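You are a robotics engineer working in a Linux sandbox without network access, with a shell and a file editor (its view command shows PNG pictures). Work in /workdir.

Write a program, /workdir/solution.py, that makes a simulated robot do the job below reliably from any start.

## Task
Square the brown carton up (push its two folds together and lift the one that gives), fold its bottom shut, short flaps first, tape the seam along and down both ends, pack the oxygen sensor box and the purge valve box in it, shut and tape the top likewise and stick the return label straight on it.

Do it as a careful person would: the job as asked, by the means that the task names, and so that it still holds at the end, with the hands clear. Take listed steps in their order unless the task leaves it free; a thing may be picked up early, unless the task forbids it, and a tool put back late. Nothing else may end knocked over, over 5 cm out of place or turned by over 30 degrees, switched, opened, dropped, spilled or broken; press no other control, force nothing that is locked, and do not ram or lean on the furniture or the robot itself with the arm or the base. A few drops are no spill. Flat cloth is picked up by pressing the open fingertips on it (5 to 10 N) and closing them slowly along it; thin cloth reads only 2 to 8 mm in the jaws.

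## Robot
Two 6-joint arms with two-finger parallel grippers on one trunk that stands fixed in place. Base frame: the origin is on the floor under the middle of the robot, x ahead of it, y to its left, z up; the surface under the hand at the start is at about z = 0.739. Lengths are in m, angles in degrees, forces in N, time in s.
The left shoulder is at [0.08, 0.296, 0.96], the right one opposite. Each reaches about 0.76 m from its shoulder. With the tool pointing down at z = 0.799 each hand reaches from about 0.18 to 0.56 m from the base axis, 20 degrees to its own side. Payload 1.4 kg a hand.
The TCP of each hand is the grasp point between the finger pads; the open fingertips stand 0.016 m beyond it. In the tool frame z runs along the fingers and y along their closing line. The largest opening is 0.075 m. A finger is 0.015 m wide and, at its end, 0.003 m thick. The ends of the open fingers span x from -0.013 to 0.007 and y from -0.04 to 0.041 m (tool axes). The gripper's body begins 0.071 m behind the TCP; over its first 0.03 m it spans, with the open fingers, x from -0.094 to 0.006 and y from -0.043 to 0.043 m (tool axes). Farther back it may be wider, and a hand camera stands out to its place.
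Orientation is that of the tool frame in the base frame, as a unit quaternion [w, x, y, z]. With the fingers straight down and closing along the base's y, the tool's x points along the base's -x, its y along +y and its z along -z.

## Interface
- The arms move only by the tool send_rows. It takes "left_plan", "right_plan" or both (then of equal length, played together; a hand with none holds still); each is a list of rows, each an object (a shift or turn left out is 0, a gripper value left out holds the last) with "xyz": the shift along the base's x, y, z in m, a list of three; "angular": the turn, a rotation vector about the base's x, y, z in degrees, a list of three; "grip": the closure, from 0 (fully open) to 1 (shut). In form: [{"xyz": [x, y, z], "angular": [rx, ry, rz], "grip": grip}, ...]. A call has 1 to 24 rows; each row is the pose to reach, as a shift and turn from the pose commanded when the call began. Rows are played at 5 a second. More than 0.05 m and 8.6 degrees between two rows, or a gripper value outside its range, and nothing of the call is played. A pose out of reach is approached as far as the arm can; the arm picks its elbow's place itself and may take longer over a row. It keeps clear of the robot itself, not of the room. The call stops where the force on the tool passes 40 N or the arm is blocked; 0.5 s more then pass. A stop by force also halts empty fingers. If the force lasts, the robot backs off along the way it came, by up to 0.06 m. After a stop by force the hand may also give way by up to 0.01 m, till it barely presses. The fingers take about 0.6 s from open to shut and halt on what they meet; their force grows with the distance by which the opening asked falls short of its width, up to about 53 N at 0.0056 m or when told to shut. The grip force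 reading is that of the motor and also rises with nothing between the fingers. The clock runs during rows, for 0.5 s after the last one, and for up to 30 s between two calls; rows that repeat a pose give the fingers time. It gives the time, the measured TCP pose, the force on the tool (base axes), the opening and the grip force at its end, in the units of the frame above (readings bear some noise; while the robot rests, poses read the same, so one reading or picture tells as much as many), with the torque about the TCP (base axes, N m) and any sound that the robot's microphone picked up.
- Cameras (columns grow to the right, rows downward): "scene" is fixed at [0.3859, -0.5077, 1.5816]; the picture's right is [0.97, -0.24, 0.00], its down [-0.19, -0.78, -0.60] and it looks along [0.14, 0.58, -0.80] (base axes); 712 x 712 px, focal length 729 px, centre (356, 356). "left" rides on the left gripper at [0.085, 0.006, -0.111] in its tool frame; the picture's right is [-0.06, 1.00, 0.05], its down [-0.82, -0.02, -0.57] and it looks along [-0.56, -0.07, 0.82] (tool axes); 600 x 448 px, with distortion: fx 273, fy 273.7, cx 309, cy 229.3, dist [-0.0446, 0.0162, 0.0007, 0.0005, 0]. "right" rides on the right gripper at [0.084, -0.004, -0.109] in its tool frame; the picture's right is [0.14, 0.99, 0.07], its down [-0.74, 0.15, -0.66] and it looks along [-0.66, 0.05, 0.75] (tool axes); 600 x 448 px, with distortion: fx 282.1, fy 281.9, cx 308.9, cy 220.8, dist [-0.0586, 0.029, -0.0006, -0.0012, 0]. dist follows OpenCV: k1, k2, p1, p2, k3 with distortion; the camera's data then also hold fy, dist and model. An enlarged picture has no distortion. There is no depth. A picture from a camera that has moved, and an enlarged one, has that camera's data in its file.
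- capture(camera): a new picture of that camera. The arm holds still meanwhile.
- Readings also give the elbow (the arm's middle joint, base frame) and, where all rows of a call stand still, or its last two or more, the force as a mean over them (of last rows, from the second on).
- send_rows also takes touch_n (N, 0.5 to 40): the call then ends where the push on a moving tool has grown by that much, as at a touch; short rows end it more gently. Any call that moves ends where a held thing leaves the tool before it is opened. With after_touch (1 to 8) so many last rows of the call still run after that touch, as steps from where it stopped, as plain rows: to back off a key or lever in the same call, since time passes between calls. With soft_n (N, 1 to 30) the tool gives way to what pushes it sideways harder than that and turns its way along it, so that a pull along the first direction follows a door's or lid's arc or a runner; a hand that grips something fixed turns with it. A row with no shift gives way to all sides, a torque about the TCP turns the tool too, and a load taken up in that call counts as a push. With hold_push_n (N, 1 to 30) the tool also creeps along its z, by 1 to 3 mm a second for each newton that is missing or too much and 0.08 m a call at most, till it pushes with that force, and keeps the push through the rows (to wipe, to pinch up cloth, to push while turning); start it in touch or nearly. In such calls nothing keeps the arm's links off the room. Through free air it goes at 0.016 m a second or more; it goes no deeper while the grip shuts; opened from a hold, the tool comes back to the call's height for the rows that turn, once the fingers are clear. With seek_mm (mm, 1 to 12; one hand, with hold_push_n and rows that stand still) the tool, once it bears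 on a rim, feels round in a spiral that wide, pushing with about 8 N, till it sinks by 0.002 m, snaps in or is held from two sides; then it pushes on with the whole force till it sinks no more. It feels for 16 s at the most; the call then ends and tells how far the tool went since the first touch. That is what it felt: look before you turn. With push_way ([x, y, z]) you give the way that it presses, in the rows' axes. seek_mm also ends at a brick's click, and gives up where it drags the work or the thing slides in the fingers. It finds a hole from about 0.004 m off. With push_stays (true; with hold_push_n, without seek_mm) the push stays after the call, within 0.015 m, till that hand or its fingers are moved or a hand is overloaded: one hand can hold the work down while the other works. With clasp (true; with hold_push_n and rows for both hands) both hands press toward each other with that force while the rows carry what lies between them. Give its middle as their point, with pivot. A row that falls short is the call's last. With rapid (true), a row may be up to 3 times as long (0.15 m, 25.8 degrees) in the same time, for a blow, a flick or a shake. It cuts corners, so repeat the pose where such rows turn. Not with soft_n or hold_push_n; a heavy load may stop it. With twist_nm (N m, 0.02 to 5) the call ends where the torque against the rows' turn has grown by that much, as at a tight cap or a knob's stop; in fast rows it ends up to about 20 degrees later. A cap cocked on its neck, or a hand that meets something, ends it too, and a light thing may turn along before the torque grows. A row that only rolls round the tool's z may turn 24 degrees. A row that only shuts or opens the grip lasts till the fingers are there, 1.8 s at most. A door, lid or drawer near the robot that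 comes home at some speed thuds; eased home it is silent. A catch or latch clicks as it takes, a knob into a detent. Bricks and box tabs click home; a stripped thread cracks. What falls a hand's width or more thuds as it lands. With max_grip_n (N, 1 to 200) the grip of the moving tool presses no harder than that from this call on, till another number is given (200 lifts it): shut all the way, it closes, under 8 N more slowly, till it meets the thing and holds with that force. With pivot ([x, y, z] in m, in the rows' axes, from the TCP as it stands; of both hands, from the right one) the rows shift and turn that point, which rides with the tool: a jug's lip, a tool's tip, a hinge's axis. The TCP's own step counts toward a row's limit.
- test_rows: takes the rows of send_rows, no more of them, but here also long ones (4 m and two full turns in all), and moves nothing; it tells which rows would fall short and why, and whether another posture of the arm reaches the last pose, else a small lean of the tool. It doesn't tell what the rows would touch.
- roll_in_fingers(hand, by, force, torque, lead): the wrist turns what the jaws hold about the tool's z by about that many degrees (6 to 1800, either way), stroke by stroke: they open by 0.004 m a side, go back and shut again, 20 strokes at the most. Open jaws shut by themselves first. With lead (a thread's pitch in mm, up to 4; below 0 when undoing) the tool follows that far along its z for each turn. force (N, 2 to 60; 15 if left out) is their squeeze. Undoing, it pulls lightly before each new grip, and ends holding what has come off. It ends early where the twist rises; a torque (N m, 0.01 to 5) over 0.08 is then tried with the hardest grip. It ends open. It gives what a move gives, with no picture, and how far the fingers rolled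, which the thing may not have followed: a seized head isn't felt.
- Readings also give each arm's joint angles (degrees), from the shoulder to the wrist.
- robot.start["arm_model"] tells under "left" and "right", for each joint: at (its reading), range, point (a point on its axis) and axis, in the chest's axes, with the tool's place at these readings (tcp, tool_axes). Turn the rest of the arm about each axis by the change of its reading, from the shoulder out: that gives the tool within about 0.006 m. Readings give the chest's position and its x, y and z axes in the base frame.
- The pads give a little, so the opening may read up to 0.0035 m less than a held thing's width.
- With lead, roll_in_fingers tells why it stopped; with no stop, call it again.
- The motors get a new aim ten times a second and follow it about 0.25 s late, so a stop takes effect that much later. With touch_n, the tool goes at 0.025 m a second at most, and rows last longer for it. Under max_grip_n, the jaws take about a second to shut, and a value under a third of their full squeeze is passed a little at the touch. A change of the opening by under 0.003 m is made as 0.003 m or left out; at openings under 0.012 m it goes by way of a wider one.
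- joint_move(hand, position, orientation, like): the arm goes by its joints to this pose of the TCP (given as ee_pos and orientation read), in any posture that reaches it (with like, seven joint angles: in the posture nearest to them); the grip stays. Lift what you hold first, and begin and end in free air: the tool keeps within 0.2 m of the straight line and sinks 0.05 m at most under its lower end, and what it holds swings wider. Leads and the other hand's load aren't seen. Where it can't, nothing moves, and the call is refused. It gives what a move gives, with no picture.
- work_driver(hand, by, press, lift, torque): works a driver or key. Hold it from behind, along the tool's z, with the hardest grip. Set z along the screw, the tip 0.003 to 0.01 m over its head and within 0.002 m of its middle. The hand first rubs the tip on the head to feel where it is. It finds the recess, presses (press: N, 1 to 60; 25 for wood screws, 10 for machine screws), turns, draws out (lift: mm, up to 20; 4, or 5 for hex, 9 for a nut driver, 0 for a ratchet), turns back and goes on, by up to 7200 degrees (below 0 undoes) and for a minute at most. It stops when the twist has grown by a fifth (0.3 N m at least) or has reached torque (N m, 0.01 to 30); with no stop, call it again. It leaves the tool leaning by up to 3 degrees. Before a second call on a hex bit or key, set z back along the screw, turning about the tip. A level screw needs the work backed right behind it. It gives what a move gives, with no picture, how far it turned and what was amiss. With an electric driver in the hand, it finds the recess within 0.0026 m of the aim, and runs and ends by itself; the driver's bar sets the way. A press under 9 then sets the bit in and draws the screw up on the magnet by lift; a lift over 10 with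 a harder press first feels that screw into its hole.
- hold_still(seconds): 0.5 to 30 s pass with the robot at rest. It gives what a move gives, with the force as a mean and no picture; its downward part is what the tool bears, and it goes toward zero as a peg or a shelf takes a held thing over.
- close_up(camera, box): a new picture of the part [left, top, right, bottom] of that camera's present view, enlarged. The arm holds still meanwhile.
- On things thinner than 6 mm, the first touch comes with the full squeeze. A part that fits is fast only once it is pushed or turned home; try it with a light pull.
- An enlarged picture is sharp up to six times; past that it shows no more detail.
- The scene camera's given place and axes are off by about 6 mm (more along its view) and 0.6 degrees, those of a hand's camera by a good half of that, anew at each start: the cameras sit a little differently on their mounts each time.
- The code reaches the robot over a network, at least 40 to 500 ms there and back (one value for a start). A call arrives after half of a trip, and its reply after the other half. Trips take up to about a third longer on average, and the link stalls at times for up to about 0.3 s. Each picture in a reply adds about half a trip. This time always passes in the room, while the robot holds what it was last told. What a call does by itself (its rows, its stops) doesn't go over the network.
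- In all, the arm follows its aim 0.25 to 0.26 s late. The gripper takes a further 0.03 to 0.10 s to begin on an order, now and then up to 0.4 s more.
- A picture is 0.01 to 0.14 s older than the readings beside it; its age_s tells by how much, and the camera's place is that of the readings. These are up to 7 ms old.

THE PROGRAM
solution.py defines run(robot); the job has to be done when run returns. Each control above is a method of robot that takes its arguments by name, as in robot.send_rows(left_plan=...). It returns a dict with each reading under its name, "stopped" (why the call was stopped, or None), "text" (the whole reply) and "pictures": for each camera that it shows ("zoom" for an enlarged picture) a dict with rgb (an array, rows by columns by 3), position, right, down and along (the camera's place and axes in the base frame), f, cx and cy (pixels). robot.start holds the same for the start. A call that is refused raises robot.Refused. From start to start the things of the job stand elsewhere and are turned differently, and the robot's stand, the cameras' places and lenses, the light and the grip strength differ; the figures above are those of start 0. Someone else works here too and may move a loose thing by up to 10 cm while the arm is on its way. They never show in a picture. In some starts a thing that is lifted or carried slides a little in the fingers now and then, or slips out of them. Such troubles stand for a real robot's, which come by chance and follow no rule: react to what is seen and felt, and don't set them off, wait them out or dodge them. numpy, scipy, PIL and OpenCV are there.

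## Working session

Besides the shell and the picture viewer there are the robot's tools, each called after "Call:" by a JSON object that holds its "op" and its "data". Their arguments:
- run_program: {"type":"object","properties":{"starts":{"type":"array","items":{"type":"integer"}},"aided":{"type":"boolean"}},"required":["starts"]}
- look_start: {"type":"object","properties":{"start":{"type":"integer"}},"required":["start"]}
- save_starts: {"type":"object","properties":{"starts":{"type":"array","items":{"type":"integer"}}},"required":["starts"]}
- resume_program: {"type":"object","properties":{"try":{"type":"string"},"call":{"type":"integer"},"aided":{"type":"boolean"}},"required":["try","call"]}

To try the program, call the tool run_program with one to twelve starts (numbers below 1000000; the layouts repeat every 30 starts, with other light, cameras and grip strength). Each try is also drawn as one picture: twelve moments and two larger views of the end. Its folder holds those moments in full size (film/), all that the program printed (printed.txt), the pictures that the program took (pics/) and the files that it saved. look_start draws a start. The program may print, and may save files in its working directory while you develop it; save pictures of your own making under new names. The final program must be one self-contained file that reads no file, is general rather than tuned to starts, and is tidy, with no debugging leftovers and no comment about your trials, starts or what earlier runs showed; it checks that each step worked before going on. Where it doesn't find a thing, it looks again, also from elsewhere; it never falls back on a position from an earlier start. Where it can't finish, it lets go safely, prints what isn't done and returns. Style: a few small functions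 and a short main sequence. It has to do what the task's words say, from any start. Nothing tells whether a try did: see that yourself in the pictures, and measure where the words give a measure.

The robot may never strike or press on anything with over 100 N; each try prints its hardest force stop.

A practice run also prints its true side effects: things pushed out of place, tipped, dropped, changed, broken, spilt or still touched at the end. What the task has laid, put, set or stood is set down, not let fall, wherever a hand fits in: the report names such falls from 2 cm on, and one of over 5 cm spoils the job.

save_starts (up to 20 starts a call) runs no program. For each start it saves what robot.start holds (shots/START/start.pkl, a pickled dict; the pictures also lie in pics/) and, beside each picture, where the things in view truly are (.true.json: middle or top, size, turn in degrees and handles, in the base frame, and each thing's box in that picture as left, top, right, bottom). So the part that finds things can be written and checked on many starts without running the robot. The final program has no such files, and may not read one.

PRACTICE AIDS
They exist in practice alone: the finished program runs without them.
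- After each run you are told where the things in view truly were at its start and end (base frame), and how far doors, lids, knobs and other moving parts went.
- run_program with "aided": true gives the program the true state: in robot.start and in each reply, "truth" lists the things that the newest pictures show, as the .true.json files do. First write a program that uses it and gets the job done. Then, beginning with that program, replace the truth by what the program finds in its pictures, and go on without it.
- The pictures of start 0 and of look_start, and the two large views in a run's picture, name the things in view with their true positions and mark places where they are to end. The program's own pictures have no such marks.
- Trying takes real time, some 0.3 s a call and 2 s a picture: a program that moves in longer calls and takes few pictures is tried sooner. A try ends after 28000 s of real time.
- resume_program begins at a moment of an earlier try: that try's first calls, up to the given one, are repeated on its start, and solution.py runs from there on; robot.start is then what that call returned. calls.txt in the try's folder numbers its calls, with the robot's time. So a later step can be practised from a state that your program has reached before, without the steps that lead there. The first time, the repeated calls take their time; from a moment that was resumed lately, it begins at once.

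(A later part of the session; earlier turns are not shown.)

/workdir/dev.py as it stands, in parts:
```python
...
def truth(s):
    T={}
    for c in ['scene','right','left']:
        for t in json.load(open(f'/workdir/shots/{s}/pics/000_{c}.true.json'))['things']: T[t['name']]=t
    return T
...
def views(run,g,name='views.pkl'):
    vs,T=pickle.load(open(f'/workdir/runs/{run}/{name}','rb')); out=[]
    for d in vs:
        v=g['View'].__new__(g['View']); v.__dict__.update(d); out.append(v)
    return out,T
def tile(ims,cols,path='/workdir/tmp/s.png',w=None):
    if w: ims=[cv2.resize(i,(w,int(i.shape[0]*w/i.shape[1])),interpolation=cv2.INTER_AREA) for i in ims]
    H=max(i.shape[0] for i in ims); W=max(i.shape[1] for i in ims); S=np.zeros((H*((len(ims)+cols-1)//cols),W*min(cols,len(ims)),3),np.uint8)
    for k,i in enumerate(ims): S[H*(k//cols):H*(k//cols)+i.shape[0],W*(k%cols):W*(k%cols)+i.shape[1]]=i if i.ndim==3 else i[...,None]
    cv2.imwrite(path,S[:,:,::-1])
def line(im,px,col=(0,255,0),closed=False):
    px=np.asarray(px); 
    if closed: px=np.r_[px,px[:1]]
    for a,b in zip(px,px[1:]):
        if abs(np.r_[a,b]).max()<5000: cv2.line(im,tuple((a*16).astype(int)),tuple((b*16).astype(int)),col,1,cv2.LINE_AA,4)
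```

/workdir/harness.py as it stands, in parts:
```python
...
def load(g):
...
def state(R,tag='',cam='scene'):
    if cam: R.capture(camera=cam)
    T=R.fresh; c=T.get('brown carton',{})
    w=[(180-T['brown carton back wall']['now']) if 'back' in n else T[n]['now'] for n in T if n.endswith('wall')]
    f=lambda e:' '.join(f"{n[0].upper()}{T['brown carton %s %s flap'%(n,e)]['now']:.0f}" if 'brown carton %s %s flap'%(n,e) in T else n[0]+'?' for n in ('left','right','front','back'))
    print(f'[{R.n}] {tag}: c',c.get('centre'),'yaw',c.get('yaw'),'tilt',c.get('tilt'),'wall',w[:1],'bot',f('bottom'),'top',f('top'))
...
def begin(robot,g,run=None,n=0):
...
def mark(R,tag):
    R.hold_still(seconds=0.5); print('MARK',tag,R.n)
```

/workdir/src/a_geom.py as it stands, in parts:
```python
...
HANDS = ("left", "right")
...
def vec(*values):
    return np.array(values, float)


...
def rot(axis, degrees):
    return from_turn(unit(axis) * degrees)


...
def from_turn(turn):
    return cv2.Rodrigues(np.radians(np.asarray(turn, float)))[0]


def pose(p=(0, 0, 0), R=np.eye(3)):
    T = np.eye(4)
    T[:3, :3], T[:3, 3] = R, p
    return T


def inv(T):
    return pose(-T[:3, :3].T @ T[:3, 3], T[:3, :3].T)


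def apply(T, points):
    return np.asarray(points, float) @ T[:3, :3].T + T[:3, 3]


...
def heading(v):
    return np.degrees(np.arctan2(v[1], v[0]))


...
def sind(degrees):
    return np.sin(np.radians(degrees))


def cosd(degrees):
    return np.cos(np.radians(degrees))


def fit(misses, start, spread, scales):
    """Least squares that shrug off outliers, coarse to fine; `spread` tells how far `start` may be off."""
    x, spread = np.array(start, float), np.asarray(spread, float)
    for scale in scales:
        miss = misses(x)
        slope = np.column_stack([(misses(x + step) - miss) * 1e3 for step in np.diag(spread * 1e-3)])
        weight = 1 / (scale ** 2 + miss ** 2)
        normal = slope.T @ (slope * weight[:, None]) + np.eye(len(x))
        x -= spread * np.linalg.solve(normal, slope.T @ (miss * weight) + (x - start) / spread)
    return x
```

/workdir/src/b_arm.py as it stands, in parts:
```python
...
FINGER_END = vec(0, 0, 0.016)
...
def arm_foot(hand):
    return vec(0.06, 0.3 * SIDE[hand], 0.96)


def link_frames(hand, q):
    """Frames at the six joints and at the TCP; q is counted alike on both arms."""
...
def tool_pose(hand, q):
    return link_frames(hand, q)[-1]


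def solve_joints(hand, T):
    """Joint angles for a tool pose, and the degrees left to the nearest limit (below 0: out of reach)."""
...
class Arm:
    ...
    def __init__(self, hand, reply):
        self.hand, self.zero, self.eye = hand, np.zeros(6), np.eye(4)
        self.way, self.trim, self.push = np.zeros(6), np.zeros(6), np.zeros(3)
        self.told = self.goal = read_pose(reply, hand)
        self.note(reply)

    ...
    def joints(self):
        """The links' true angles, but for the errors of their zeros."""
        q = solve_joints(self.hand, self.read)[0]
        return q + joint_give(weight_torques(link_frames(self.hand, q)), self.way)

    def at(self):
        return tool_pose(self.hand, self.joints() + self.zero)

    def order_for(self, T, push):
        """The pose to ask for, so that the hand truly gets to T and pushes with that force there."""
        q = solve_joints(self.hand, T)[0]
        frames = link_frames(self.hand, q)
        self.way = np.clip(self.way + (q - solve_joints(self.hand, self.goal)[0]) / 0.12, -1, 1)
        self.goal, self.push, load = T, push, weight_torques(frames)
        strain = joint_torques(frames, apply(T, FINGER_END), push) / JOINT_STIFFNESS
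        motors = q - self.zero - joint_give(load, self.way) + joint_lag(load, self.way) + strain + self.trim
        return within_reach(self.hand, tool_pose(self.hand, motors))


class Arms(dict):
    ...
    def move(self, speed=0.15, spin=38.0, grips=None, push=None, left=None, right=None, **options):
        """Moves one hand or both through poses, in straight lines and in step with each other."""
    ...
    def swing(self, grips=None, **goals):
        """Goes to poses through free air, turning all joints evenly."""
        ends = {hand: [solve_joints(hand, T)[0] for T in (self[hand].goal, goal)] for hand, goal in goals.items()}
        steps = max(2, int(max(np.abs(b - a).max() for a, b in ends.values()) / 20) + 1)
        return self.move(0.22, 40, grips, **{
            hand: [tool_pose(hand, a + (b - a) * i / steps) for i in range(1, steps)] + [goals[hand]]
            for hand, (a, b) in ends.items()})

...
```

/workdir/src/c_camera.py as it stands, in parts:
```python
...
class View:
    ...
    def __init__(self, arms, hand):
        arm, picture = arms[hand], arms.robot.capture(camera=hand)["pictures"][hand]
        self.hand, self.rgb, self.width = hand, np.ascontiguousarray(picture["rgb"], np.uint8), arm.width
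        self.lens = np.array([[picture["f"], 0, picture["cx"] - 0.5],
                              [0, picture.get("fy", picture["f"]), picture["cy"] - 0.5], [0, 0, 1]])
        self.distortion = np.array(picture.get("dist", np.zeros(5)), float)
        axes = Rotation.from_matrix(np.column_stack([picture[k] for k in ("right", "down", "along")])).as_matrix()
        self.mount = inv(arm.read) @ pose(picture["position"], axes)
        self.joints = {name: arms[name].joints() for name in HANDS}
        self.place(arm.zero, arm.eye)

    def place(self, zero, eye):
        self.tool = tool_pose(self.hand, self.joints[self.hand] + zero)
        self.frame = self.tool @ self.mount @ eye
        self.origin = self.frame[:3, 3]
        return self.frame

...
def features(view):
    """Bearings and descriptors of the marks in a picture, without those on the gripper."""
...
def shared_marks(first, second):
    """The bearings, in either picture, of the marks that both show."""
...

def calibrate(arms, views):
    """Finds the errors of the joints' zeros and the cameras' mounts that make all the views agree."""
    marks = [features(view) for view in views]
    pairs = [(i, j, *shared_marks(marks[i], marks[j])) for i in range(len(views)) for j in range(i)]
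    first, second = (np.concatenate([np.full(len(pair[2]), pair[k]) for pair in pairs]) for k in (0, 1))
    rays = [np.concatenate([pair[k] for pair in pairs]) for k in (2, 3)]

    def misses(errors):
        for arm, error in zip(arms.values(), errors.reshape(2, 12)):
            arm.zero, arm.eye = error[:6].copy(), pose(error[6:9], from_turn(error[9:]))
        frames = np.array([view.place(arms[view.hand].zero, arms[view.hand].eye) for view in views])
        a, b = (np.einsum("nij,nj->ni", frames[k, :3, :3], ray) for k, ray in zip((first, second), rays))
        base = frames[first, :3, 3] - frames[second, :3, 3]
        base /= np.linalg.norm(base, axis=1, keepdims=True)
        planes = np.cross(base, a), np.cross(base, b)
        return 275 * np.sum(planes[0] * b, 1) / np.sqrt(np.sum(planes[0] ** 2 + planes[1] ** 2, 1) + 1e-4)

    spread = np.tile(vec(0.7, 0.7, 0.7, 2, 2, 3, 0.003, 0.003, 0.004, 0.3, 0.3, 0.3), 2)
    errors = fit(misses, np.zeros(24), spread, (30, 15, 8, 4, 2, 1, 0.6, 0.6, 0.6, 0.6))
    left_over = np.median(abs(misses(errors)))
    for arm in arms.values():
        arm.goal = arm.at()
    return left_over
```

View /workdir/tmp/s.png

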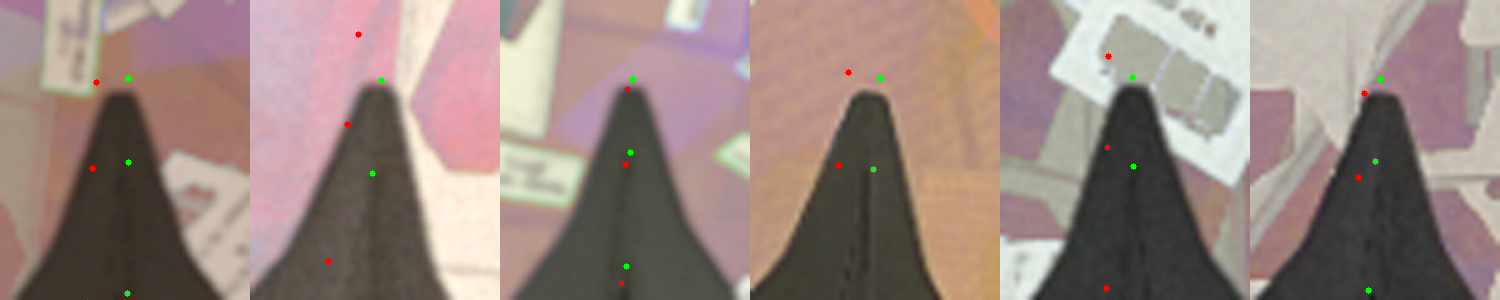

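```bash
cd /workdir && cat > src/c2_shapes.py <<'EOF'


# -------------------------------------------------------------------- shapes

BOARD, LONG, SHORT, DEEP, FLAP, SLOT = 0.0035, 0.24, 0.17, 0.101, 0.0865, 0.007
FRONT, RIGHT, BACK, LEFT = range(4)
BOTTOM, TOP = -1, 1


def wall_frames(opening):
    """The middle of each wall in the carton's frame: x along the wall, y along the tube, z inwards."""
    rise = SHORT * vec(cosd(opening), 0, sind(opening))
    a, b = vec(-LONG / 2, 0, BOARD), vec(LONG / 2, 0, BOARD)
    creases = (a, b, b + rise, a + rise, a)
    return [pose((creases[k] + creases[k + 1]) / 2, rot(-Y, angle)) @ pose(-BOARD / 2 * Z)
            for k, angle in enumerate((0, opening, 180, 180 + opening))]


def flap_frame(walls, end, side, angle):
    """On a flap's crease: x along it, y toward the top end while it is unfolded, z inwards."""
    return walls[side] @ pose(end * (DEEP / 2 - BOARD * (side % 2)) * Y, rot(X, end * angle))


def carton_blocks(frame, opening, flaps=np.zeros(8)):
    walls, blocks = wall_frames(opening), []
    for side, length in enumerate((LONG, SHORT, LONG, SHORT)):
        blocks.append((frame @ walls[side], vec(length, DEEP, BOARD) / 2))
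        for end, angle in ((BOTTOM, flaps[side]), (TOP, flaps[4 + side])):
            blocks.append((frame @ flap_frame(walls, end, side, angle) @ pose(end * FLAP / 2 * Y),
                           vec(length - SLOT, FLAP, BOARD) / 2))
    return blocks


def corners(low, high):
    return np.array([(x, y, z) for x in (low[0], high[0]) for y in (low[1], high[1]) for z in (low[2], high[2])])


def arm_hulls(hand, q, width):
    """The arm as convex pieces, each given by its corners."""
    frames = link_frames(hand, q)
    sections = ((0.016, -0.007, 0.003), (-0.024, -0.04, 0.011), (-0.056, -0.09, 0.027))
    hand_pieces = [[(x, side * (width / 2 + y), z) for z, back, thick in sections[k:k + 2]
                    for x in (back, 0.007) for y in (0, thick)] for side in (-1, 1) for k in (0, 1)]
    hand_pieces += [corners((-0.094, -0.047, -0.09), (0.007, 0.047, -0.055)),
                    corners((-0.076, -0.032, -0.2), (-0.012, 0.032, -0.09)),
                    corners((-0.02, -0.008, -0.13), (0.08, 0.008, -0.114)),
                    corners((0.072, -0.018, -0.135), (0.104, 0.018, -0.103))]
    return [apply(frames[6], piece) for piece in hand_pieces] + [
        apply(frames[3], corners((-0.035, -0.04, -0.035), (0.108, 0.04, 0.1))),
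        apply(frames[2], corners((-0.04, -0.04, 0.0), (0.25, 0.04, 0.095))),
        apply(frames[1], corners((-0.04, -0.045, -0.04), (0.04, 0.045, 0.3)))]
EOF
cat > src/e_fit.py <<'EOF'


# ------------------------------------------------- fitting shapes to pictures

def colour_map(view, colour):
    """From 0 to 1 for each pixel: how well it has that colour."""
    r, g, b = np.log(cv2.GaussianBlur(view.rgb, (0, 0), 0.8).astype(np.float32) + 6).transpose(2, 0, 1)
    margins = {"brown": (r - b - 0.3, 2 * (g - b - 0.1), 0.75 - r + g, 2 * (r - g + 0.02), r - 3.7),
               "blue": (b - r - 0.75, 2 * (b - g - 0.2)),
               "green": (g - r - 0.55, 2 * (g - b - 0.15)),
               "red": (r - g - 0.7, 0.45 - g + b)}[colour]
    return np.clip(0.5 + 4 * np.min(margins, axis=0), 0, 1)


def robot_mask(view, arms):
    mask = np.zeros(view.rgb.shape[:2], np.uint8)
    for hand, arm in arms.items():
        for hull in arm_hulls(hand, view.joints[hand] + arm.zero, view.widths[hand])[:5 if hand == view.hand else None]:
            pixels = view.pixels(hull)
            if pixels.min() > -5e3:
                cv2.fillConvexPoly(mask, cv2.convexHull(pixels.astype(np.int32)), 1)
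    return cv2.dilate(mask, np.ones((7, 7), np.uint8))


def sample(image, pixels, outside=0):
    x, y = np.asarray(pixels, np.float32).reshape(len(pixels), -1, 2).transpose(2, 0, 1)
    found = cv2.remap(image, x, y, cv2.INTER_LINEAR, borderValue=outside)
    return found.reshape(pixels.shape[:-1] + image.shape[2:])


def first_hits(blocks, origin, rays):
    """How far each ray gets before it meets a block, and which way the face there looks."""
    reach, facing = np.full(len(rays), np.inf), np.zeros((len(rays), 3))
    for T, half in blocks:
        start, along = apply(inv(T), origin), rays @ T[:3, :3] + 1e-12
        enter, leave = (-np.sign(along) * half - start) / along, (np.sign(along) * half - start) / along
        far = enter.max(1)
        hit = (far < leave.min(1)) & (far > 0) & (far < reach)
        reach[hit], facing[hit] = far[hit], T[:3, :3].T[enter.argmax(1)[hit]]
    return reach, facing


def outline(view, blocks, spacing):
    """Points on the blocks' outlines that the view shows: block, place on it, outward way in the picture, and
    whether something other than the blocks lies behind."""
    found = []
    for k, (T, half) in enumerate(blocks):
        eye = apply(inv(T), view.origin)
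        for a, b, c in ((0, 1, 2), (1, 2, 0), (2, 0, 1)):
            count = int(2 * half[a] / spacing)
            for sb, sc in ((1, 1), (1, -1), (-1, 1), (-1, -1)):
                if count and (sb * eye[b] > half[b]) != (sc * eye[c] > half[c]):
                    out = sb * np.eye(3)[b] + sc * np.eye(3)[c]
                    found += [np.r_[k, (out + np.eye(3)[a] * ((2 * i + 1) / count - 1)) * half, T[:3, a], T[:3, :3] @ out]
                              for i in range(count)]
    found = np.array(found)
    index, local, along, out = found[:, 0].astype(int), found[:, 1:4], found[:, 4:7], found[:, 7:]
    sight = on_blocks(blocks, index, local) - view.origin
    across = np.cross(sight, along)
    across *= (np.sign(np.sum(across * out, 1)) * np.linalg.norm(sight, axis=1) / np.linalg.norm(across, axis=1))[:, None]
    (inner, inner_face), (outer, outer_face) = (first_hits(blocks, view.origin, sight + s * across) for s in (-0.003, 0.01))
    pixels = view.pixels(view.origin + sight)
    normals = view.pixels(view.origin + sight + 0.003 * across) - pixels
    tangents = view.pixels(view.origin + sight + 0.001 * along) - pixels + 1e-9
    sideways = tangents[:, ::-1] * (1, -1) / np.linalg.norm(tangents, axis=1, keepdims=True)
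    sideways *= np.sign(np.sum(sideways * normals, 1))[:, None]
    shown = (first_hits(blocks, view.origin, sight)[0] > 0.995) & (outer > 0.97)
    shown &= (outer > 1.05) | (abs(np.sum(inner_face * outer_face, 1)) < 0.9)
    return index[shown], local[shown], pixels[shown], sideways[shown], np.isinf(outer[shown])


def on_blocks(blocks, index, local):
    frames = np.array([T for T, _ in blocks])[index]
    return np.einsum("nij,nj->ni", frames[:, :3, :3], local) + frames[:, :3, 3]


def find_edges(view, blocks, colour, reach, spacing=0.008):
    """Pairs points of the outline with the edges that the picture has within `reach` pixels of them."""
    index, local, pixels, sideways, alone = outline(view, blocks, spacing)
    if not len(index):
        return index, local, pixels, sideways, np.zeros(0, bool)
    steps = np.arange(-reach - 3, reach + 4)
    lines = pixels[:, None] + steps[:, None] * sideways[:, None]
    tones, own = sample(view.tones, lines), sample(view.coloured(colour), lines)
    hidden = sample(view.hidden, lines, 1) > 0
    change = np.linalg.norm(tones[:, 4:-2] - tones[:, 2:-4], axis=2)
    fitting = own[:, :-6] * np.where(alone[:, None], 1 - own[:, 6:], own[:, 6:]) * ~(hidden[:, :-6] | hidden[:, 6:])
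    peaks = np.pad((change[:, 1:-1] >= change[:, :-2]) & (change[:, 1:-1] > change[:, 2:]), ((0, 0), (1, 1)))
    score = peaks * (change > 0.06) * (fitting > 0.3) * np.sqrt(change) * fitting * (1 - 0.5 * abs(steps[3:-3]) / reach)
    rows, best = np.arange(len(index)), np.clip(score.argmax(1), 1, 2 * reach - 1)
    a, b, c = (change[rows, best + k] for k in (-1, 0, 1))
    offset = best - reach + np.clip((a - c) / (2 * (a - 2 * b + c) - 1e-9), -0.5, 0.5)
    seen = ~hidden[:, reach:reach + 7].any(1)
    return index[seen], local[seen], (pixels + offset[:, None] * sideways)[seen], sideways[seen], score[rows, best][seen] > 0


def fit_shape(views, shape, start, spread, colour, reaches=(16, 10, 6, 4, 3), spacing=0.008):
    """Moves the blocks shape(x) onto the edges in the views; gives x and the share of the outline that fits."""
    x = np.array(start, float)
    for reach in reaches:
        edges = [find_edges(view, shape(x), colour, reach, spacing) for view in views]

        def misses(values):
            blocks = shape(values)
            return np.concatenate([np.sum((view.pixels(on_blocks(blocks, index, local)) - at) * way, 1)[found]
                                   for view, (index, local, at, way, found) in zip(views, edges)])

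        x = fit(misses, start, spread, (reach / 2, reach / 4), x)
    return x, np.sum(abs(misses(x)) < 2) / max(1, sum(len(edge[0]) for edge in edges))
EOF
python3 - <<'EOF'
s=open('/workdir/src/a_geom.py').read()
s=s.replace("def fit(misses, start, spread, scales):","def fit(misses, start, spread, scales, guess=None):").replace("x, spread = np.array(start, float), np.asarray(spread, float)","x, spread = np.array(start if guess is None else guess, float), np.asarray(spread, float)")
open('/workdir/src/a_geom.py','w').write(s)
s=open('/workdir/src/c_camera.py').read()
s=s.replace('''        self.hand, self.rgb, self.width = hand, np.ascontiguousarray(picture["rgb"], np.uint8), arm.width
''','''        self.hand, self.rgb = hand, np.ascontiguousarray(picture["rgb"], np.uint8)
''').replace('''        self.place(arm.zero, arm.eye)

''','''        self.widths = {name: arms[name].width for name in HANDS}
        self.place(arm.zero, arm.eye)
        self.tones = np.log(cv2.GaussianBlur(self.rgb, (0, 0), 0.7).astype(np.float32) + 60)
        self.hidden, self.maps = robot_mask(self, arms), {}

    def coloured(self, colour):
        if colour not in self.maps:
            self.maps[colour] = colour_map(self, colour)
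        return self.maps[colour]

''').replace('''        arm.goal = arm.at()
    return left_over''','''        arm.goal = arm.at()
    for view in views:
        view.hidden = robot_mask(view, arms)
    return left_over''')
open('/workdir/src/c_camera.py','w').write(s)
s=open('/workdir/dev.py').read()
s=s.replace("v.__dict__.update(d); out.append(v)","""v.__dict__.update(d); out.append(v); v.maps={}
        v.tones=np.log(cv2.GaussianBlur(v.rgb,(0,0),0.7).astype(np.float32)+60)
        if 'hidden' not in d:
            import types; v.widths=dict(left=0,right=0); v.hidden=g['robot_mask'](v,{h:types.SimpleNamespace(zero=np.zeros(6)) for h in ('left','right')})""")
s+='''
def saveviews(vs,T,name='views.pkl'): pickle.dump(([{k:x for k,x in v.__dict__.items() if k not in('tones','maps')} for v in vs],T),open(name,'wb'))
def overlay(g,v,blocks,colour='brown',reach=4,spacing=0.008):
    im=v.rgb.copy(); im[v.hidden>0]=im[v.hidden>0]//2+np.array([0,0,50],np.uint8)
    index,local,at,way,found=g['find_edges'](v,blocks,colour,reach,spacing)
    if len(index):
        px=v.pixels(g['on_blocks'](blocks,index,local))
        for p,a,f in zip(px,at,found): cv2.circle(im,tuple((p*16).astype(int)),20,(0,255,0) if f and np.linalg.norm(p-a)<2 else (255,0,0),-1,cv2.LINE_AA,4)
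    return im
'''
open('/workdir/dev.py','w').write(s)
EOF
cat > tmp/t.py <<'EOF'
import sys,time; sys.path.insert(0,'/workdir')
import harness,dev; harness.load(globals())
ims=[]
for run in ('016_start0','016_start7','016_start16'):
    V,T=dev.views(run,globals()); c=T['brown carton']; x0=vec(*c['centre'][:2],c['foot_top_z'][0],c['yaw'],0,0,2)
    shape=lambda x:carton_blocks(pose(x[:3],from_turn([x[4],x[5],0])@rot(Z,x[3])),x[6])
    for vs in (V,V[0::2],V[1::2]):
        t=time.time(); x,q=fit_shape(vs,shape,x0,[.02,.02,.02,4,1,1,0.01],'brown'); print(run,(x-x0)*[1000,1000,1000,1,1,1,1],q,time.time()-t)
    ims+=[dev.overlay(globals(),V[i],shape(x)) for i in (0,9)]
dev.tile(ims,3,w=500)
EOF
python3 tmp/t.py
```

```text
016_start0 [-3.803  8.568 -4.979  0.603 -0.363  1.405  0.001] 0.9441860465116279 1.180114984512329
016_start0 [-4.039  9.108 -4.153  0.556 -0.276  1.452  0.001] 0.9456521739130435 0.5697314739227295
016_start0 [-3.788  8.302 -4.897  0.637 -0.362  1.498 -0.   ] 0.9361948955916474 0.5543484687805176
016_start7 [-10.668 -19.586  -1.963  -2.258  -0.026   1.616  -0.   ] 0.9202970297029703 1.1264500617980957
016_start7 [ -9.761 -22.543  -4.543  -2.297  -0.112   1.209  -0.001] 0.9168173598553345 0.554863452911377
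016_start7 [-10.722 -19.268  -1.871  -2.192   0.084   1.582   0.001] 0.927710843373494 0.5429975986480713
016_start16 [ 1.613  2.292 -4.821  0.325 -0.132  1.256  0.003] 0.9338399642378185 1.1320321559906006
016_start16 [ 1.408  3.25  -4.327  0.224  0.053  1.409  0.001] 0.955984555984556 0.5308432579040527
016_start16 [ 1.671  1.901 -4.422  0.365  0.019  1.266  0.001] 0.9320594479830149 0.517141580581665
```

View /workdir/tmp/s.png

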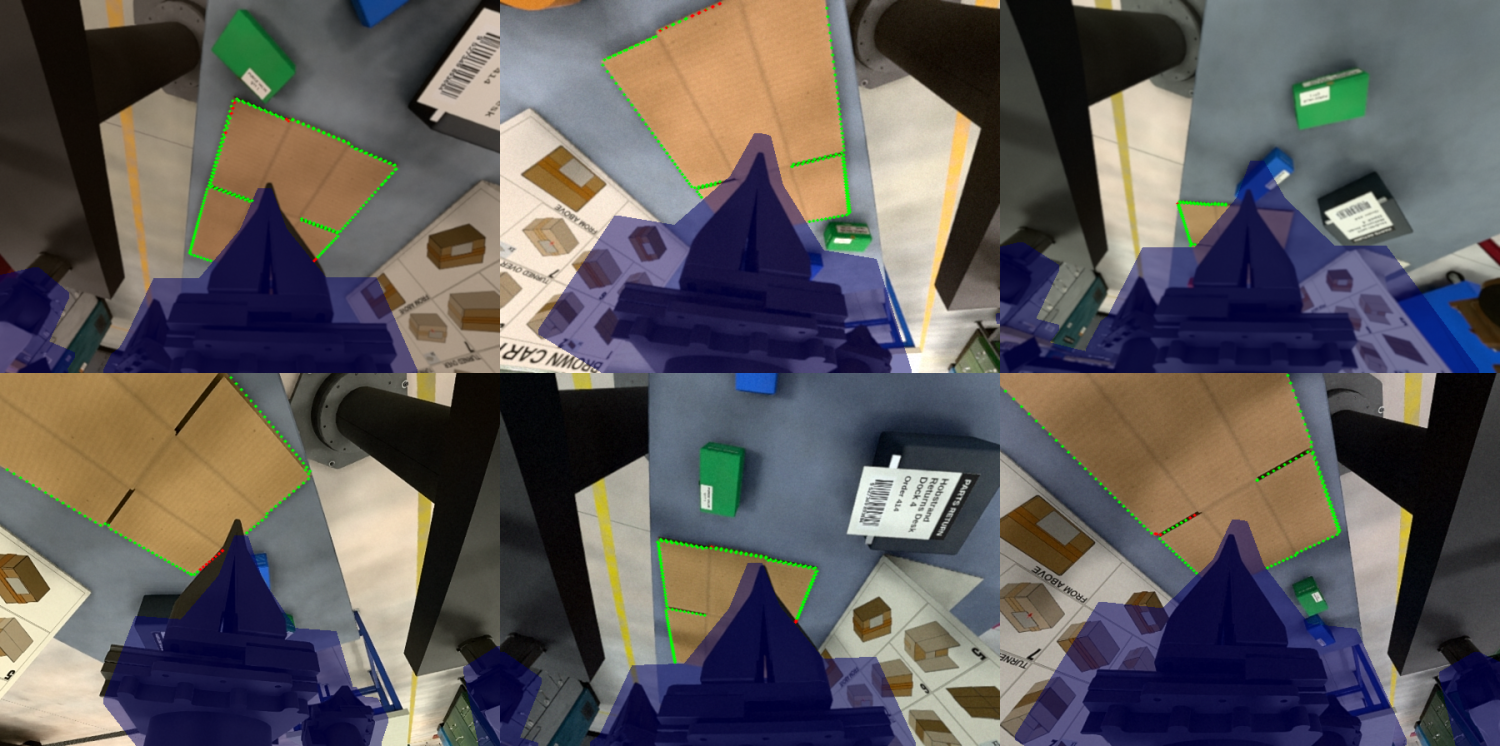

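```bash
cd /workdir && cat > tmp/ba4.py <<'EOF'
import sys,time,pickle; sys.path.insert(0,'/workdir')
import harness,dev; harness.load(globals())
def fk(hand,q,e):
    F=pose(arm_foot(hand)+e[12:15],from_turn([e[15],e[16],0]))
    shifts=(0*X,(SHOULDER_AHEAD+e[17])*X,(UPPER_ARM+e[18])*Z,FOREARM+e[19]*X,(WRIST_LINK+e[20])*X+e[21]*Y+e[22]*Z,0*X)
    for shift,axis,angle in zip(shifts,JOINT_AXES,q+e[:6]-vec(0,0,90,0,0,0)): F=F@pose(shift,rot(axis,angle))
    return F@pose(TOOL_AT_ZERO@WRIST_TO_TCP,TOOL_AT_ZERO)
for run in ('016_start0','016_start7','016_start16'):
    V,T=dev.views(run,globals()); c=T['brown carton']; x0=vec(*c['centre'][:2],c['foot_top_z'][0],c['yaw'],0,0,2)
    shape=lambda x:carton_blocks(pose(x[:3],from_turn([x[4],x[5],0])@rot(Z,x[3])),x[6])
    x,q=fit_shape(V,shape,x0,[.02,.02,.02,4,1,1,0.01],'brown')
    edges=[find_edges(v,shape(x),'brown',3,0.02) for v in V]
    marks=[features(v) for v in V]
    pairs=[(i,j,*shared_marks(marks[i],marks[j])) for i in range(len(V)) for j in range(i)]
    print(run,'cross pairs',sum(len(p[2]) for p in pairs if (p[0]-p[1])%2),'all',sum(len(p[2]) for p in pairs))
    first,second=(np.concatenate([np.full(len(p[2]),p[k]) for p in pairs]) for k in (0,1)); rays=[np.concatenate([p[k] for p in pairs]) for k in (2,3)]
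    def misses(E,split=False):
        for v in V:
            e=E[:46].reshape(2,23)[HANDS.index(v.hand)]; v.frame=fk(v.hand,v.joints[v.hand],e)@v.mount@pose(e[6:9],from_turn(e[9:12]))
        frames=np.array([v.frame for v in V])
        a,b=(np.einsum("nij,nj->ni",frames[k,:3,:3],ray) for k,ray in zip((first,second),rays))
        base=frames[first,:3,3]-frames[second,:3,3]; base/=np.linalg.norm(base,axis=1,keepdims=True); pl=np.cross(base,a),np.cross(base,b)
        r1=275*np.sum(pl[0]*b,1)/np.sqrt(np.sum(pl[0]**2+pl[1]**2,1)+1e-4)
        B=shape(x0+np.r_[E[46:],0])
        r2=np.concatenate([np.sum((v.pixels(on_blocks(B,i,l))-at)*w,1)[f] for v,(i,l,at,w,f) in zip(V,edges)])
        return (r1,r2) if split else np.r_[r1,r2]
    base=[0.7,0.7,0.7,2,2,3,0.003,0.003,0.004,0.3,0.3,0.3]; o=1e-7
    for name,s,cs in (('free carton',base+[o]*11,[.02]*3+[3]*3),('true carton',base+[o]*11,[.0003]*3+[.3,.01,.01]),('+foot shift',[2,2,2]+base[3:]+[.02]*3+[o]*8,[.0003]*3+[.3,.01,.01]),('+foot tilt',[2,2,2]+base[3:]+[.02]*3+[2,2]+[o]*6,[.0003]*3+[.3,.01,.01]),('+links',[2,2,2]+base[3:]+[.02]*3+[2,2]+[.003]*6,[.0003]*3+[.3,.01,.01])):
        E=fit(misses,np.zeros(52),np.r_[s,s,cs],(30,15,8,4,2,1,.6,.6,.6)); r1,r2=misses(E,True)
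        print(' ',name,np.median(abs(r1)).round(3),np.median(abs(r2)).round(3))
        if name[0]=='+':
          for e in E[:46].reshape(2,23): print('     zero',e[:6].round(2),'eye',(e[6:9]*1000).round(1),e[9:12].round(1),'foot',(e[12:15]*1000).round(1),e[15:17].round(2),*([(e[17:]*1000).round(1)] if 'links' in name else []))
EOF
python3 tmp/ba4.py
```

```text
016_start0 cross pairs 843 all 1896
  free carton 0.159 0.311
  true carton 0.209 0.519
  +foot shift 0.171 0.41
     zero [-0.3  -0.11  0.04  1.15 -1.91  1.22] eye [-2.  -0.1 -4.3] [-0.3 -0.3 -0. ] foot [ 7.7 -3.9  1.2] [ 0. -0.]
     zero [ 0.23  0.19 -0.33 -1.22 -0.28 -0.59] eye [-4.4 -4.9  0.2] [-0.1 -0.   0.1] foot [-1.3 -1.4  6. ] [ 0. -0.]
  +foot tilt 0.158 0.263
     zero [-0.09  0.24  0.11  1.06 -1.86  1.17] eye [-2.3 -0.3 -3.8] [-0.3 -0.3 -0. ] foot [ 1.5 -6.7 -6.5] [ 0.24 -1.56]
     zero [ 0.41  0.28 -0.2  -1.37 -0.22 -0.4 ] eye [-2.8 -4.5 -0.6] [-0.1 -0.1  0. ] foot [-5.7 -3.  -7.3] [ 0.2  -1.48]
  +links 0.154 0.221
     zero [ 0.05  0.74 -0.47  1.22 -1.81  1.32] eye [-2.4 -1.4 -2.9] [-0.3 -0.2  0. ] foot [-1.1 -6.4 -7.3] [ 0.21 -1.54] [ 1.5  1.   0.9 -2.   0.1 -1.5]
     zero [ 0.46  0.33 -0.23 -1.43 -0.22 -0.33] eye [-2.  -5.4 -0.3] [-0.2 -0.1 -0. ] foot [-6.3 -3.  -7.8] [ 0.23 -1.4 ] [ 0.7  1.6 -0.4 -0.2 -1.  -0.5]
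016_start7 cross pairs 147 all 984
  free carton 0.164 0.305
  true carton 0.408 0.814
  +foot shift 0.188 0.397
     zero [-0.36 -0.2   0.03 -3.58  0.57 -3.96] eye [-0.6  0.8 -3.8] [-0.2 -0.  -0.1] foot [-10.1   9.5   1.4] [ 0. -0.]
     zero [ 0.08  0.16 -0.33  2.63  1.18  0.26] eye [ -1.7   0.3 -10.4] [-0.3 -0.3 -0.2] foot [14.3  0.4  0.5] [ 0. -0.]
  +foot tilt 0.159 0.269
     zero [-0.17  0.02  0.11 -3.62  0.58 -3.97] eye [-0.8  0.8 -3.2] [-0.2 -0.  -0.1] foot [-15.9   5.7  -1.7] [ 0.44 -1.19]
     zero [ 0.18  0.41 -0.02  2.45  1.34  0.41] eye [-1.4 -0.6 -8.6] [-0.5 -0.2 -0.1] foot [ 10.    0.8 -10.6] [ 0.22 -1.6 ]
  +links 0.154 0.239
     zero [-0.24 -0.35  0.51 -3.67  0.52 -3.99] eye [-0.5  0.9 -3.4] [-0.2 -0.1 -0.1] foot [-15.2   6.8  -0.6] [ 0.43 -1.16] [ 0.2 -2.2  0.2 -0.5 -0.9  1.8]
     zero [0.13 0.77 0.3  1.91 1.35 0.34] eye [-0.8 -2.6 -6.3] [-0.6 -0.3 -0.2] foot [ 7.2  0.1 -8.7] [ 0.38 -1.67] [ 1.6 -0.9  0.6 -4.4  0.4 -0.5]
016_start16 cross pairs 712 all 1648
  free carton 0.141 0.301
  true carton 0.178 0.472
  +foot shift 0.153 0.493
     zero [-0.18  0.02  0.06 -0.51 -0.56  1.  ] eye [-1.1 -1.3 -5.1] [ 0.3 -0.2 -0.1] foot [1.8 0.5 2.4] [ 0. -0.]
     zero [-0.06 -0.05  0.36 -1.63 -0.9  -4.63] eye [-1.8 -0.2 -3.6] [-0.3  0.  -0. ] foot [-1.9 -0.   4.4] [-0. -0.]
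  +foot tilt 0.137 0.301
     zero [ 0.01  0.11  0.17 -0.54 -0.57  1.  ] eye [-1.4 -1.4 -4.6] [ 0.3 -0.1 -0. ] foot [-4.3 -1.7 -4. ] [ 0.04 -1.23]
     zero [ 0.06 -0.05  0.22 -1.49 -0.84 -4.53] eye [-1.6  0.2 -3.5] [-0.3  0.1  0. ] foot [-6.4 -0.1 -5.5] [-0.07 -1.25]
  +links 0.135 0.27
     zero [ 0.13  0.26 -0.09 -0.41 -0.53  1.05] eye [-1.6 -2.1 -4.4] [ 0.2 -0.1  0. ] foot [-5.8 -1.5 -3.7] [ 0.09 -1.18] [ 0.2  0.8  1.3 -0.6 -0.2 -0.6]
     zero [-0.02  0.06  0.33 -1.67 -0.82 -4.62] eye [-2.  -0.3 -3. ] [-0.3  0.1  0. ] foot [-6.7 -0.4 -5.1] [ 0.06 -1.17] [ 1.2 -0.7 -0.9 -1.9  0.6  0.3]
```

```bash
cd /workdir && python3 - <<'EOF'
s=open('src/c_camera.py').read()
s=s[:s.index("def calibrate")]+'''class Calibration:
    """Finds the errors of the joints' zeros and of the cameras' mounts that make all the views agree."""
    SPREAD = np.tile(vec(0.4, 0.4, 0.4, 2.5, 2, 3, 0.003, 0.003, 0.004, 0.3, 0.3, 0.3), 2)

    def __init__(self, arms, views):
        self.arms, self.views = arms, views
        marks = [features(view) for view in views]
        pairs = [(i, j, *shared_marks(marks[i], marks[j])) for i in range(len(views)) for j in range(i)]
        self.seen_in = [np.concatenate([np.full(len(pair[2]), pair[k]) for pair in pairs]) for k in (0, 1)]
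        self.rays = [np.concatenate([pair[k] for pair in pairs]) for k in (2, 3)]
        self.errors = fit(self.misses, np.zeros(24), self.SPREAD, (30, 15, 8, 4, 2, 1, 0.6, 0.6))
        self.adopt(self.errors)
        for view in views:
            view.hidden = robot_mask(view, arms)

    def adopt(self, errors):
        for arm, error in zip(self.arms.values(), errors.reshape(2, 12)):
            arm.zero, arm.eye = error[:6].copy(), pose(error[6:9], from_turn(error[9:]))
        return np.array([view.place(self.arms[view.hand]) for view in self.views])

    def misses(self, errors):
        frames = self.adopt(errors)
        a, b = (np.einsum("nij,nj->ni", frames[k, :3, :3], ray) for k, ray in zip(self.seen_in, self.rays))
        base = frames[self.seen_in[0], :3, 3] - frames[self.seen_in[1], :3, 3]
        base /= np.linalg.norm(base, axis=1, keepdims=True)
        planes = np.cross(base, a), np.cross(base, b)
        return 275 * np.sum(planes[0] * b, 1) / np.sqrt(np.sum(planes[0] ** 2 + planes[1] ** 2, 1) + 1e-4)

    def level_on(self, rough):
        """Refines the errors on the flat carton, takes its plane for the level and gives its frame."""
        def placed(x):
            return rough @ pose(x[:3], from_turn(x[3:]))

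        def shape(x):
            return carton_blocks(placed(x), 2)

        spread = vec(0.03, 0.03, 0.02, 2, 2, 5)
        x = fit_shape(self.views, shape, np.zeros(6), spread, "brown")[0]
        edges = [find_edges(view, shape(x), "brown", 3, 0.02) for view in self.views]
        x = fit(lambda x: np.r_[self.misses(x[6:]), edge_misses(self.views, edges, shape(x[:6]))],
                np.zeros(30), np.r_[spread, self.SPREAD], (1.5, 0.8, 0.6, 0.6), np.r_[x, self.errors])
        tilted = placed(x[:6])
        level = pose(tilted[:3, 3], rot(Z, heading(tilted[:3, 0])))
        for arm in self.arms.values():
            arm.stand = level @ inv(tilted)
        self.adopt(x[6:])
        for arm in self.arms.values():
            arm.goal = arm.at()
        return level
'''
s=s.replace("self.place(arm.zero, arm.eye)","self.place(arm)").replace('''    def place(self, zero, eye):
        self.tool = tool_pose(self.hand, self.joints[self.hand] + zero)
        self.frame = self.tool @ self.mount @ eye''','''    def place(self, arm):
        self.tool = arm.stand @ tool_pose(self.hand, self.joints[self.hand] + arm.zero)
        self.frame = self.tool @ self.mount @ arm.eye''')
open('src/c_camera.py','w').write(s)
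s=open('src/b_arm.py').read()
s=s.replace("self.hand, self.zero, self.eye = hand, np.zeros(6), np.eye(4)","self.hand, self.zero, self.eye, self.stand = hand, np.zeros(6), np.eye(4), np.eye(4)")
s=s.replace("return tool_pose(self.hand, self.joints() + self.zero)","return self.stand @ tool_pose(self.hand, self.joints() + self.zero)")
s=s.replace('''        q = solve_joints(self.hand, T)[0]
        frames = link_frames(self.hand, q)
        self.way = np.clip(self.way + (q - solve_joints(self.hand, self.goal)[0]) / 0.12, -1, 1)''','''        q, before = (solve_joints(self.hand, inv(self.stand) @ place)[0] for place in (T, self.goal))
        frames = link_frames(self.hand, q)
        self.way = np.clip(self.way + (q - before) / 0.12, -1, 1)''').replace("apply(T, FINGER_END), push)","apply(frames[6], FINGER_END), push)")
open('src/b_arm.py','w').write(s)
s=open('src/e_fit.py').read()
s=s.replace("pixels = view.pixels(hull)","pixels = view.pixels(apply(arm.stand, hull))")
s=s[:s.index("def fit_shape")]+'''def edge_misses(views, edges, blocks):
    return np.concatenate([np.sum((view.pixels(on_blocks(blocks, index, local)) - at) * way, 1)[found]
                           for view, (index, local, at, way, found) in zip(views, edges)])


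def fit_shape(views, shape, start, spread, colour, reaches=(16, 10, 6, 4, 3), spacing=0.008):
    """Moves the blocks shape(x) onto the edges in the views; gives x and the share of the outline that fits."""
    x = np.array(start, float)
    for reach in reaches:
        edges = [find_edges(view, shape(x), colour, reach, spacing) for view in views]
        x = fit(lambda x: edge_misses(views, edges, shape(x)), start, spread, (reach / 2, reach / 4), x)
    return x, np.sum(abs(edge_misses(views, edges, shape(x))) < 2) / max(1, sum(len(edge[0]) for edge in edges))
'''
open('src/e_fit.py','w').write(s)
EOF
cat >> harness.py <<'EOF'
def calibrated(R,A,g):
    import dev
    views=g['look_around'](A); cal=g['Calibration'](A,views); c=R.truth['brown carton']
    C=cal.level_on(g['pose']([*c['centre'][:2],c['foot_top_z'][0]],g['rot']([0,0,1],c['yaw'])))
    R.mem['C']=C; R.mem['W']=C@g['inv'](g['pose']([*c['centre'][:2],c['foot_top_z'][0]],g['rot']([0,0,1],true_yaw(R))))
    dev.saveviews(views,R.truth); mark(R,'calibrated'); return C
def true_yaw(R):
    T=R.truth; d=np.subtract(T['brown carton back wall']['pivot'],T['brown carton']['centre']); return np.degrees(np.arctan2(d[1],d[0]))
EOF
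cat > tmp/t.py <<'EOF'
import sys,time; sys.path.insert(0,'/workdir')
import harness,dev; harness.load(globals())
import matplotlib
EOF
python3 tmp/t.py; python3 - <<'EOF'
import sys,time; sys.path.insert(0,'/workdir')
import harness,dev; harness.load(globals())
ims=[]
for s in range(20):
    T=dev.truth(s); im=np.full((230,400,3),235,np.uint8)
    px=lambda P:np.c_[(0.45-np.asarray(P)[:,1])*300,(0.78-np.asarray(P)[:,0])*300]
    def rect(n,lo,hi,col):
        if n in T:
            t=T[n]; F=pose(t['centre'],rot(Z,t['yaw'])); h=np.array(t['size'])/2
            lo=-h if lo is None else lo; hi=h if hi is None else hi
            cv2.fillPoly(im,[px(apply(F,[[lo[0],lo[1],0],[hi[0],lo[1],0],[hi[0],hi[1],0],[lo[0],hi[1],0]])).astype(np.int32)],col)
    rect('brown carton',(-.12,-.137),(.29,.137),(200,160,110)); rect('brown carton',(-.12,-.05),(.12,.05),(150,110,60))
    rect('oxygen sensor box',None,None,(0,0,255)); rect('purge valve box',None,None,(0,160,0)); rect('label feeder',None,None,(0,0,0)); rect('red tape gun',(-.153,-.03),(-.03,-.005),(255,0,0)); rect('red tape gun',(-.02,-.06),(.15,.06),(255,120,0))
    for h in HANDS: cv2.circle(im,tuple(px([arm_foot(h)])[0].astype(int)),10,(80,80,80),-1)
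    for x in (0.3,0.6): dev.line(im,px([[x,.45],[x,-.9]]),(180,180,180))
    cv2.putText(im,str(s),(3,15),0,0.5,(0,0,0)); im[:,-1]=0; im[-1]=0; ims.append(im)
dev.tile(ims,4,w=350)
EOF
```

```text
Traceback (most recent call last):
  File "/workdir/tmp/t.py", line 3, in <module>
    import matplotlib
ModuleNotFoundError: No module named 'matplotlib'
```

View /workdir/tmp/s.png

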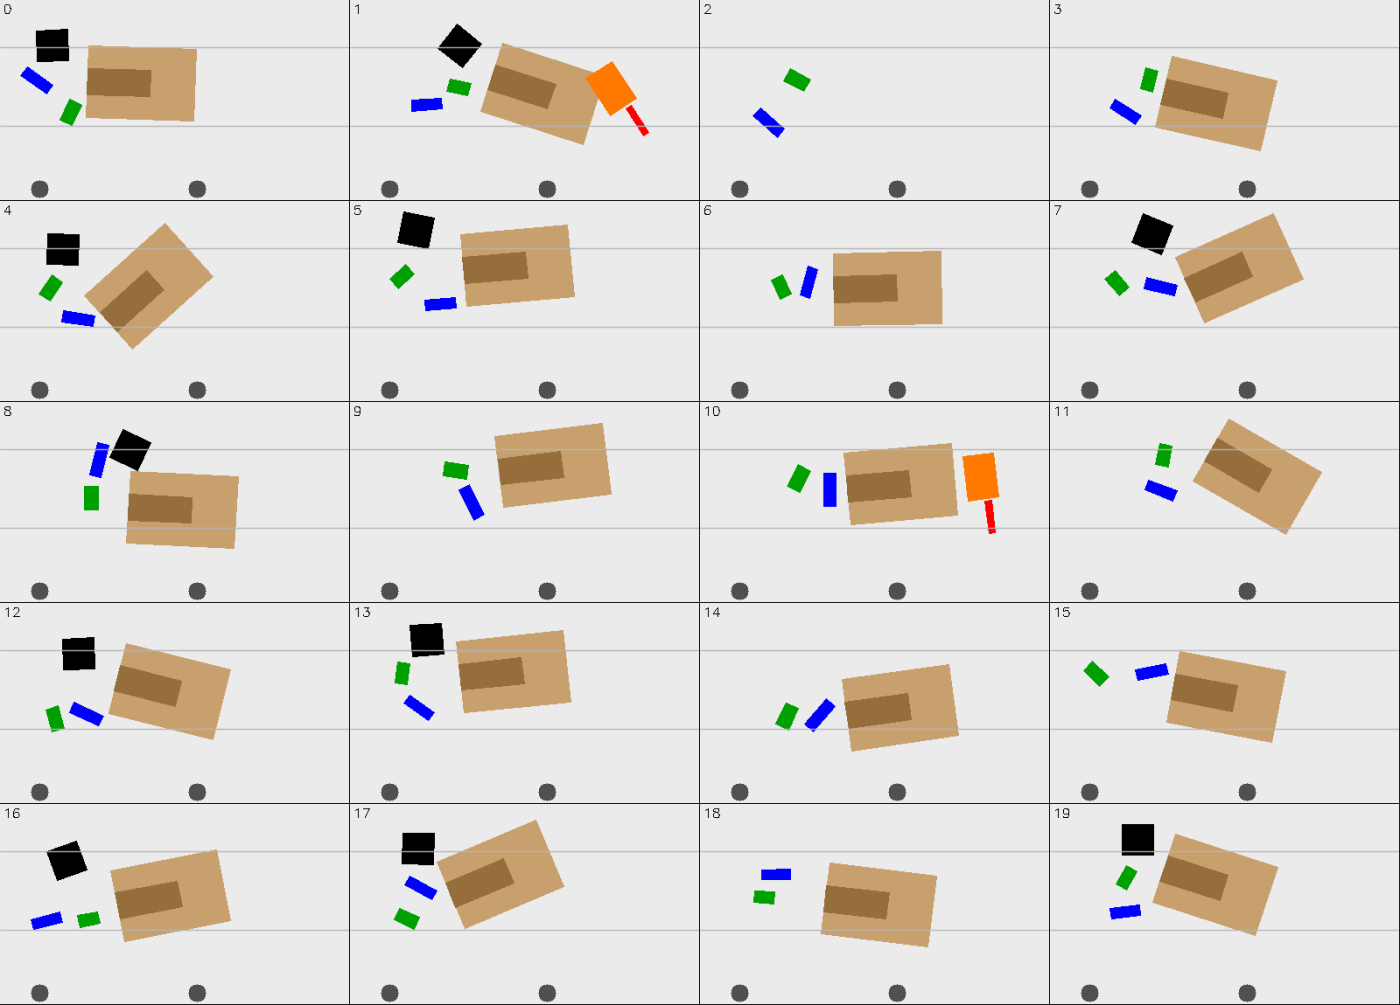

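```bash
cd /workdir && cat > solution.py <<'EOF'
import sys; sys.path.insert(0,'/workdir')
import harness,dev,time,pickle; harness.load(globals()); from harness import state,mark
def tip(p,R): return pose(vec(*p)-R@FINGER_END,R)
def run(robot):
    R,A=harness.begin(robot,globals())
    C=harness.calibrated(R,A,globals())
    def rep(tag,cam=None):
        print(' ',*[f"{(apply(inv(C)@A[h].at(),FINGER_END)*1000).round(1)} {A[h].force}" for h in HANDS]); state(R,tag,cam)
    RL=aim([0,sind(30),-cosd(30)],-X); RR=aim([-sind(40),0,-cosd(40)],-Y)
    L=lambda *p:C@tip(p,RL); Q=lambda *p:C@tip(p,RR)
    A.swing(left=L(0.025,-0.15,0.06),right=Q(0.305,-0.035,0.06))
    A.move(0.06,left=L(0.025,-0.15,0.006),right=Q(0.305,-0.035,0.003)); rep('down','left')
    A.move(0.03,left=L(0.025,-0.130,0.006)); rep('in','left')
    A.move(0.005,left=L(0.025,-0.131,0.004),push=dict(left=-12*Z)); rep('press','left')
    A.move(0.03,right=Q(0.283,-0.035,0.003)); rep('touch','right')
    mark(R,'pinned')
    for a in (5,10,20,30,45):
        A.move(0.03,right=Q(0.115+0.17*cosd(a),-0.035,0.17*sind(a)-0.003),push=dict(right=-3*C[:3,0])); rep(a,'scene')
    R.capture(camera='left'); R.capture(camera='right')
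EOF
```

```text
(no output)
```

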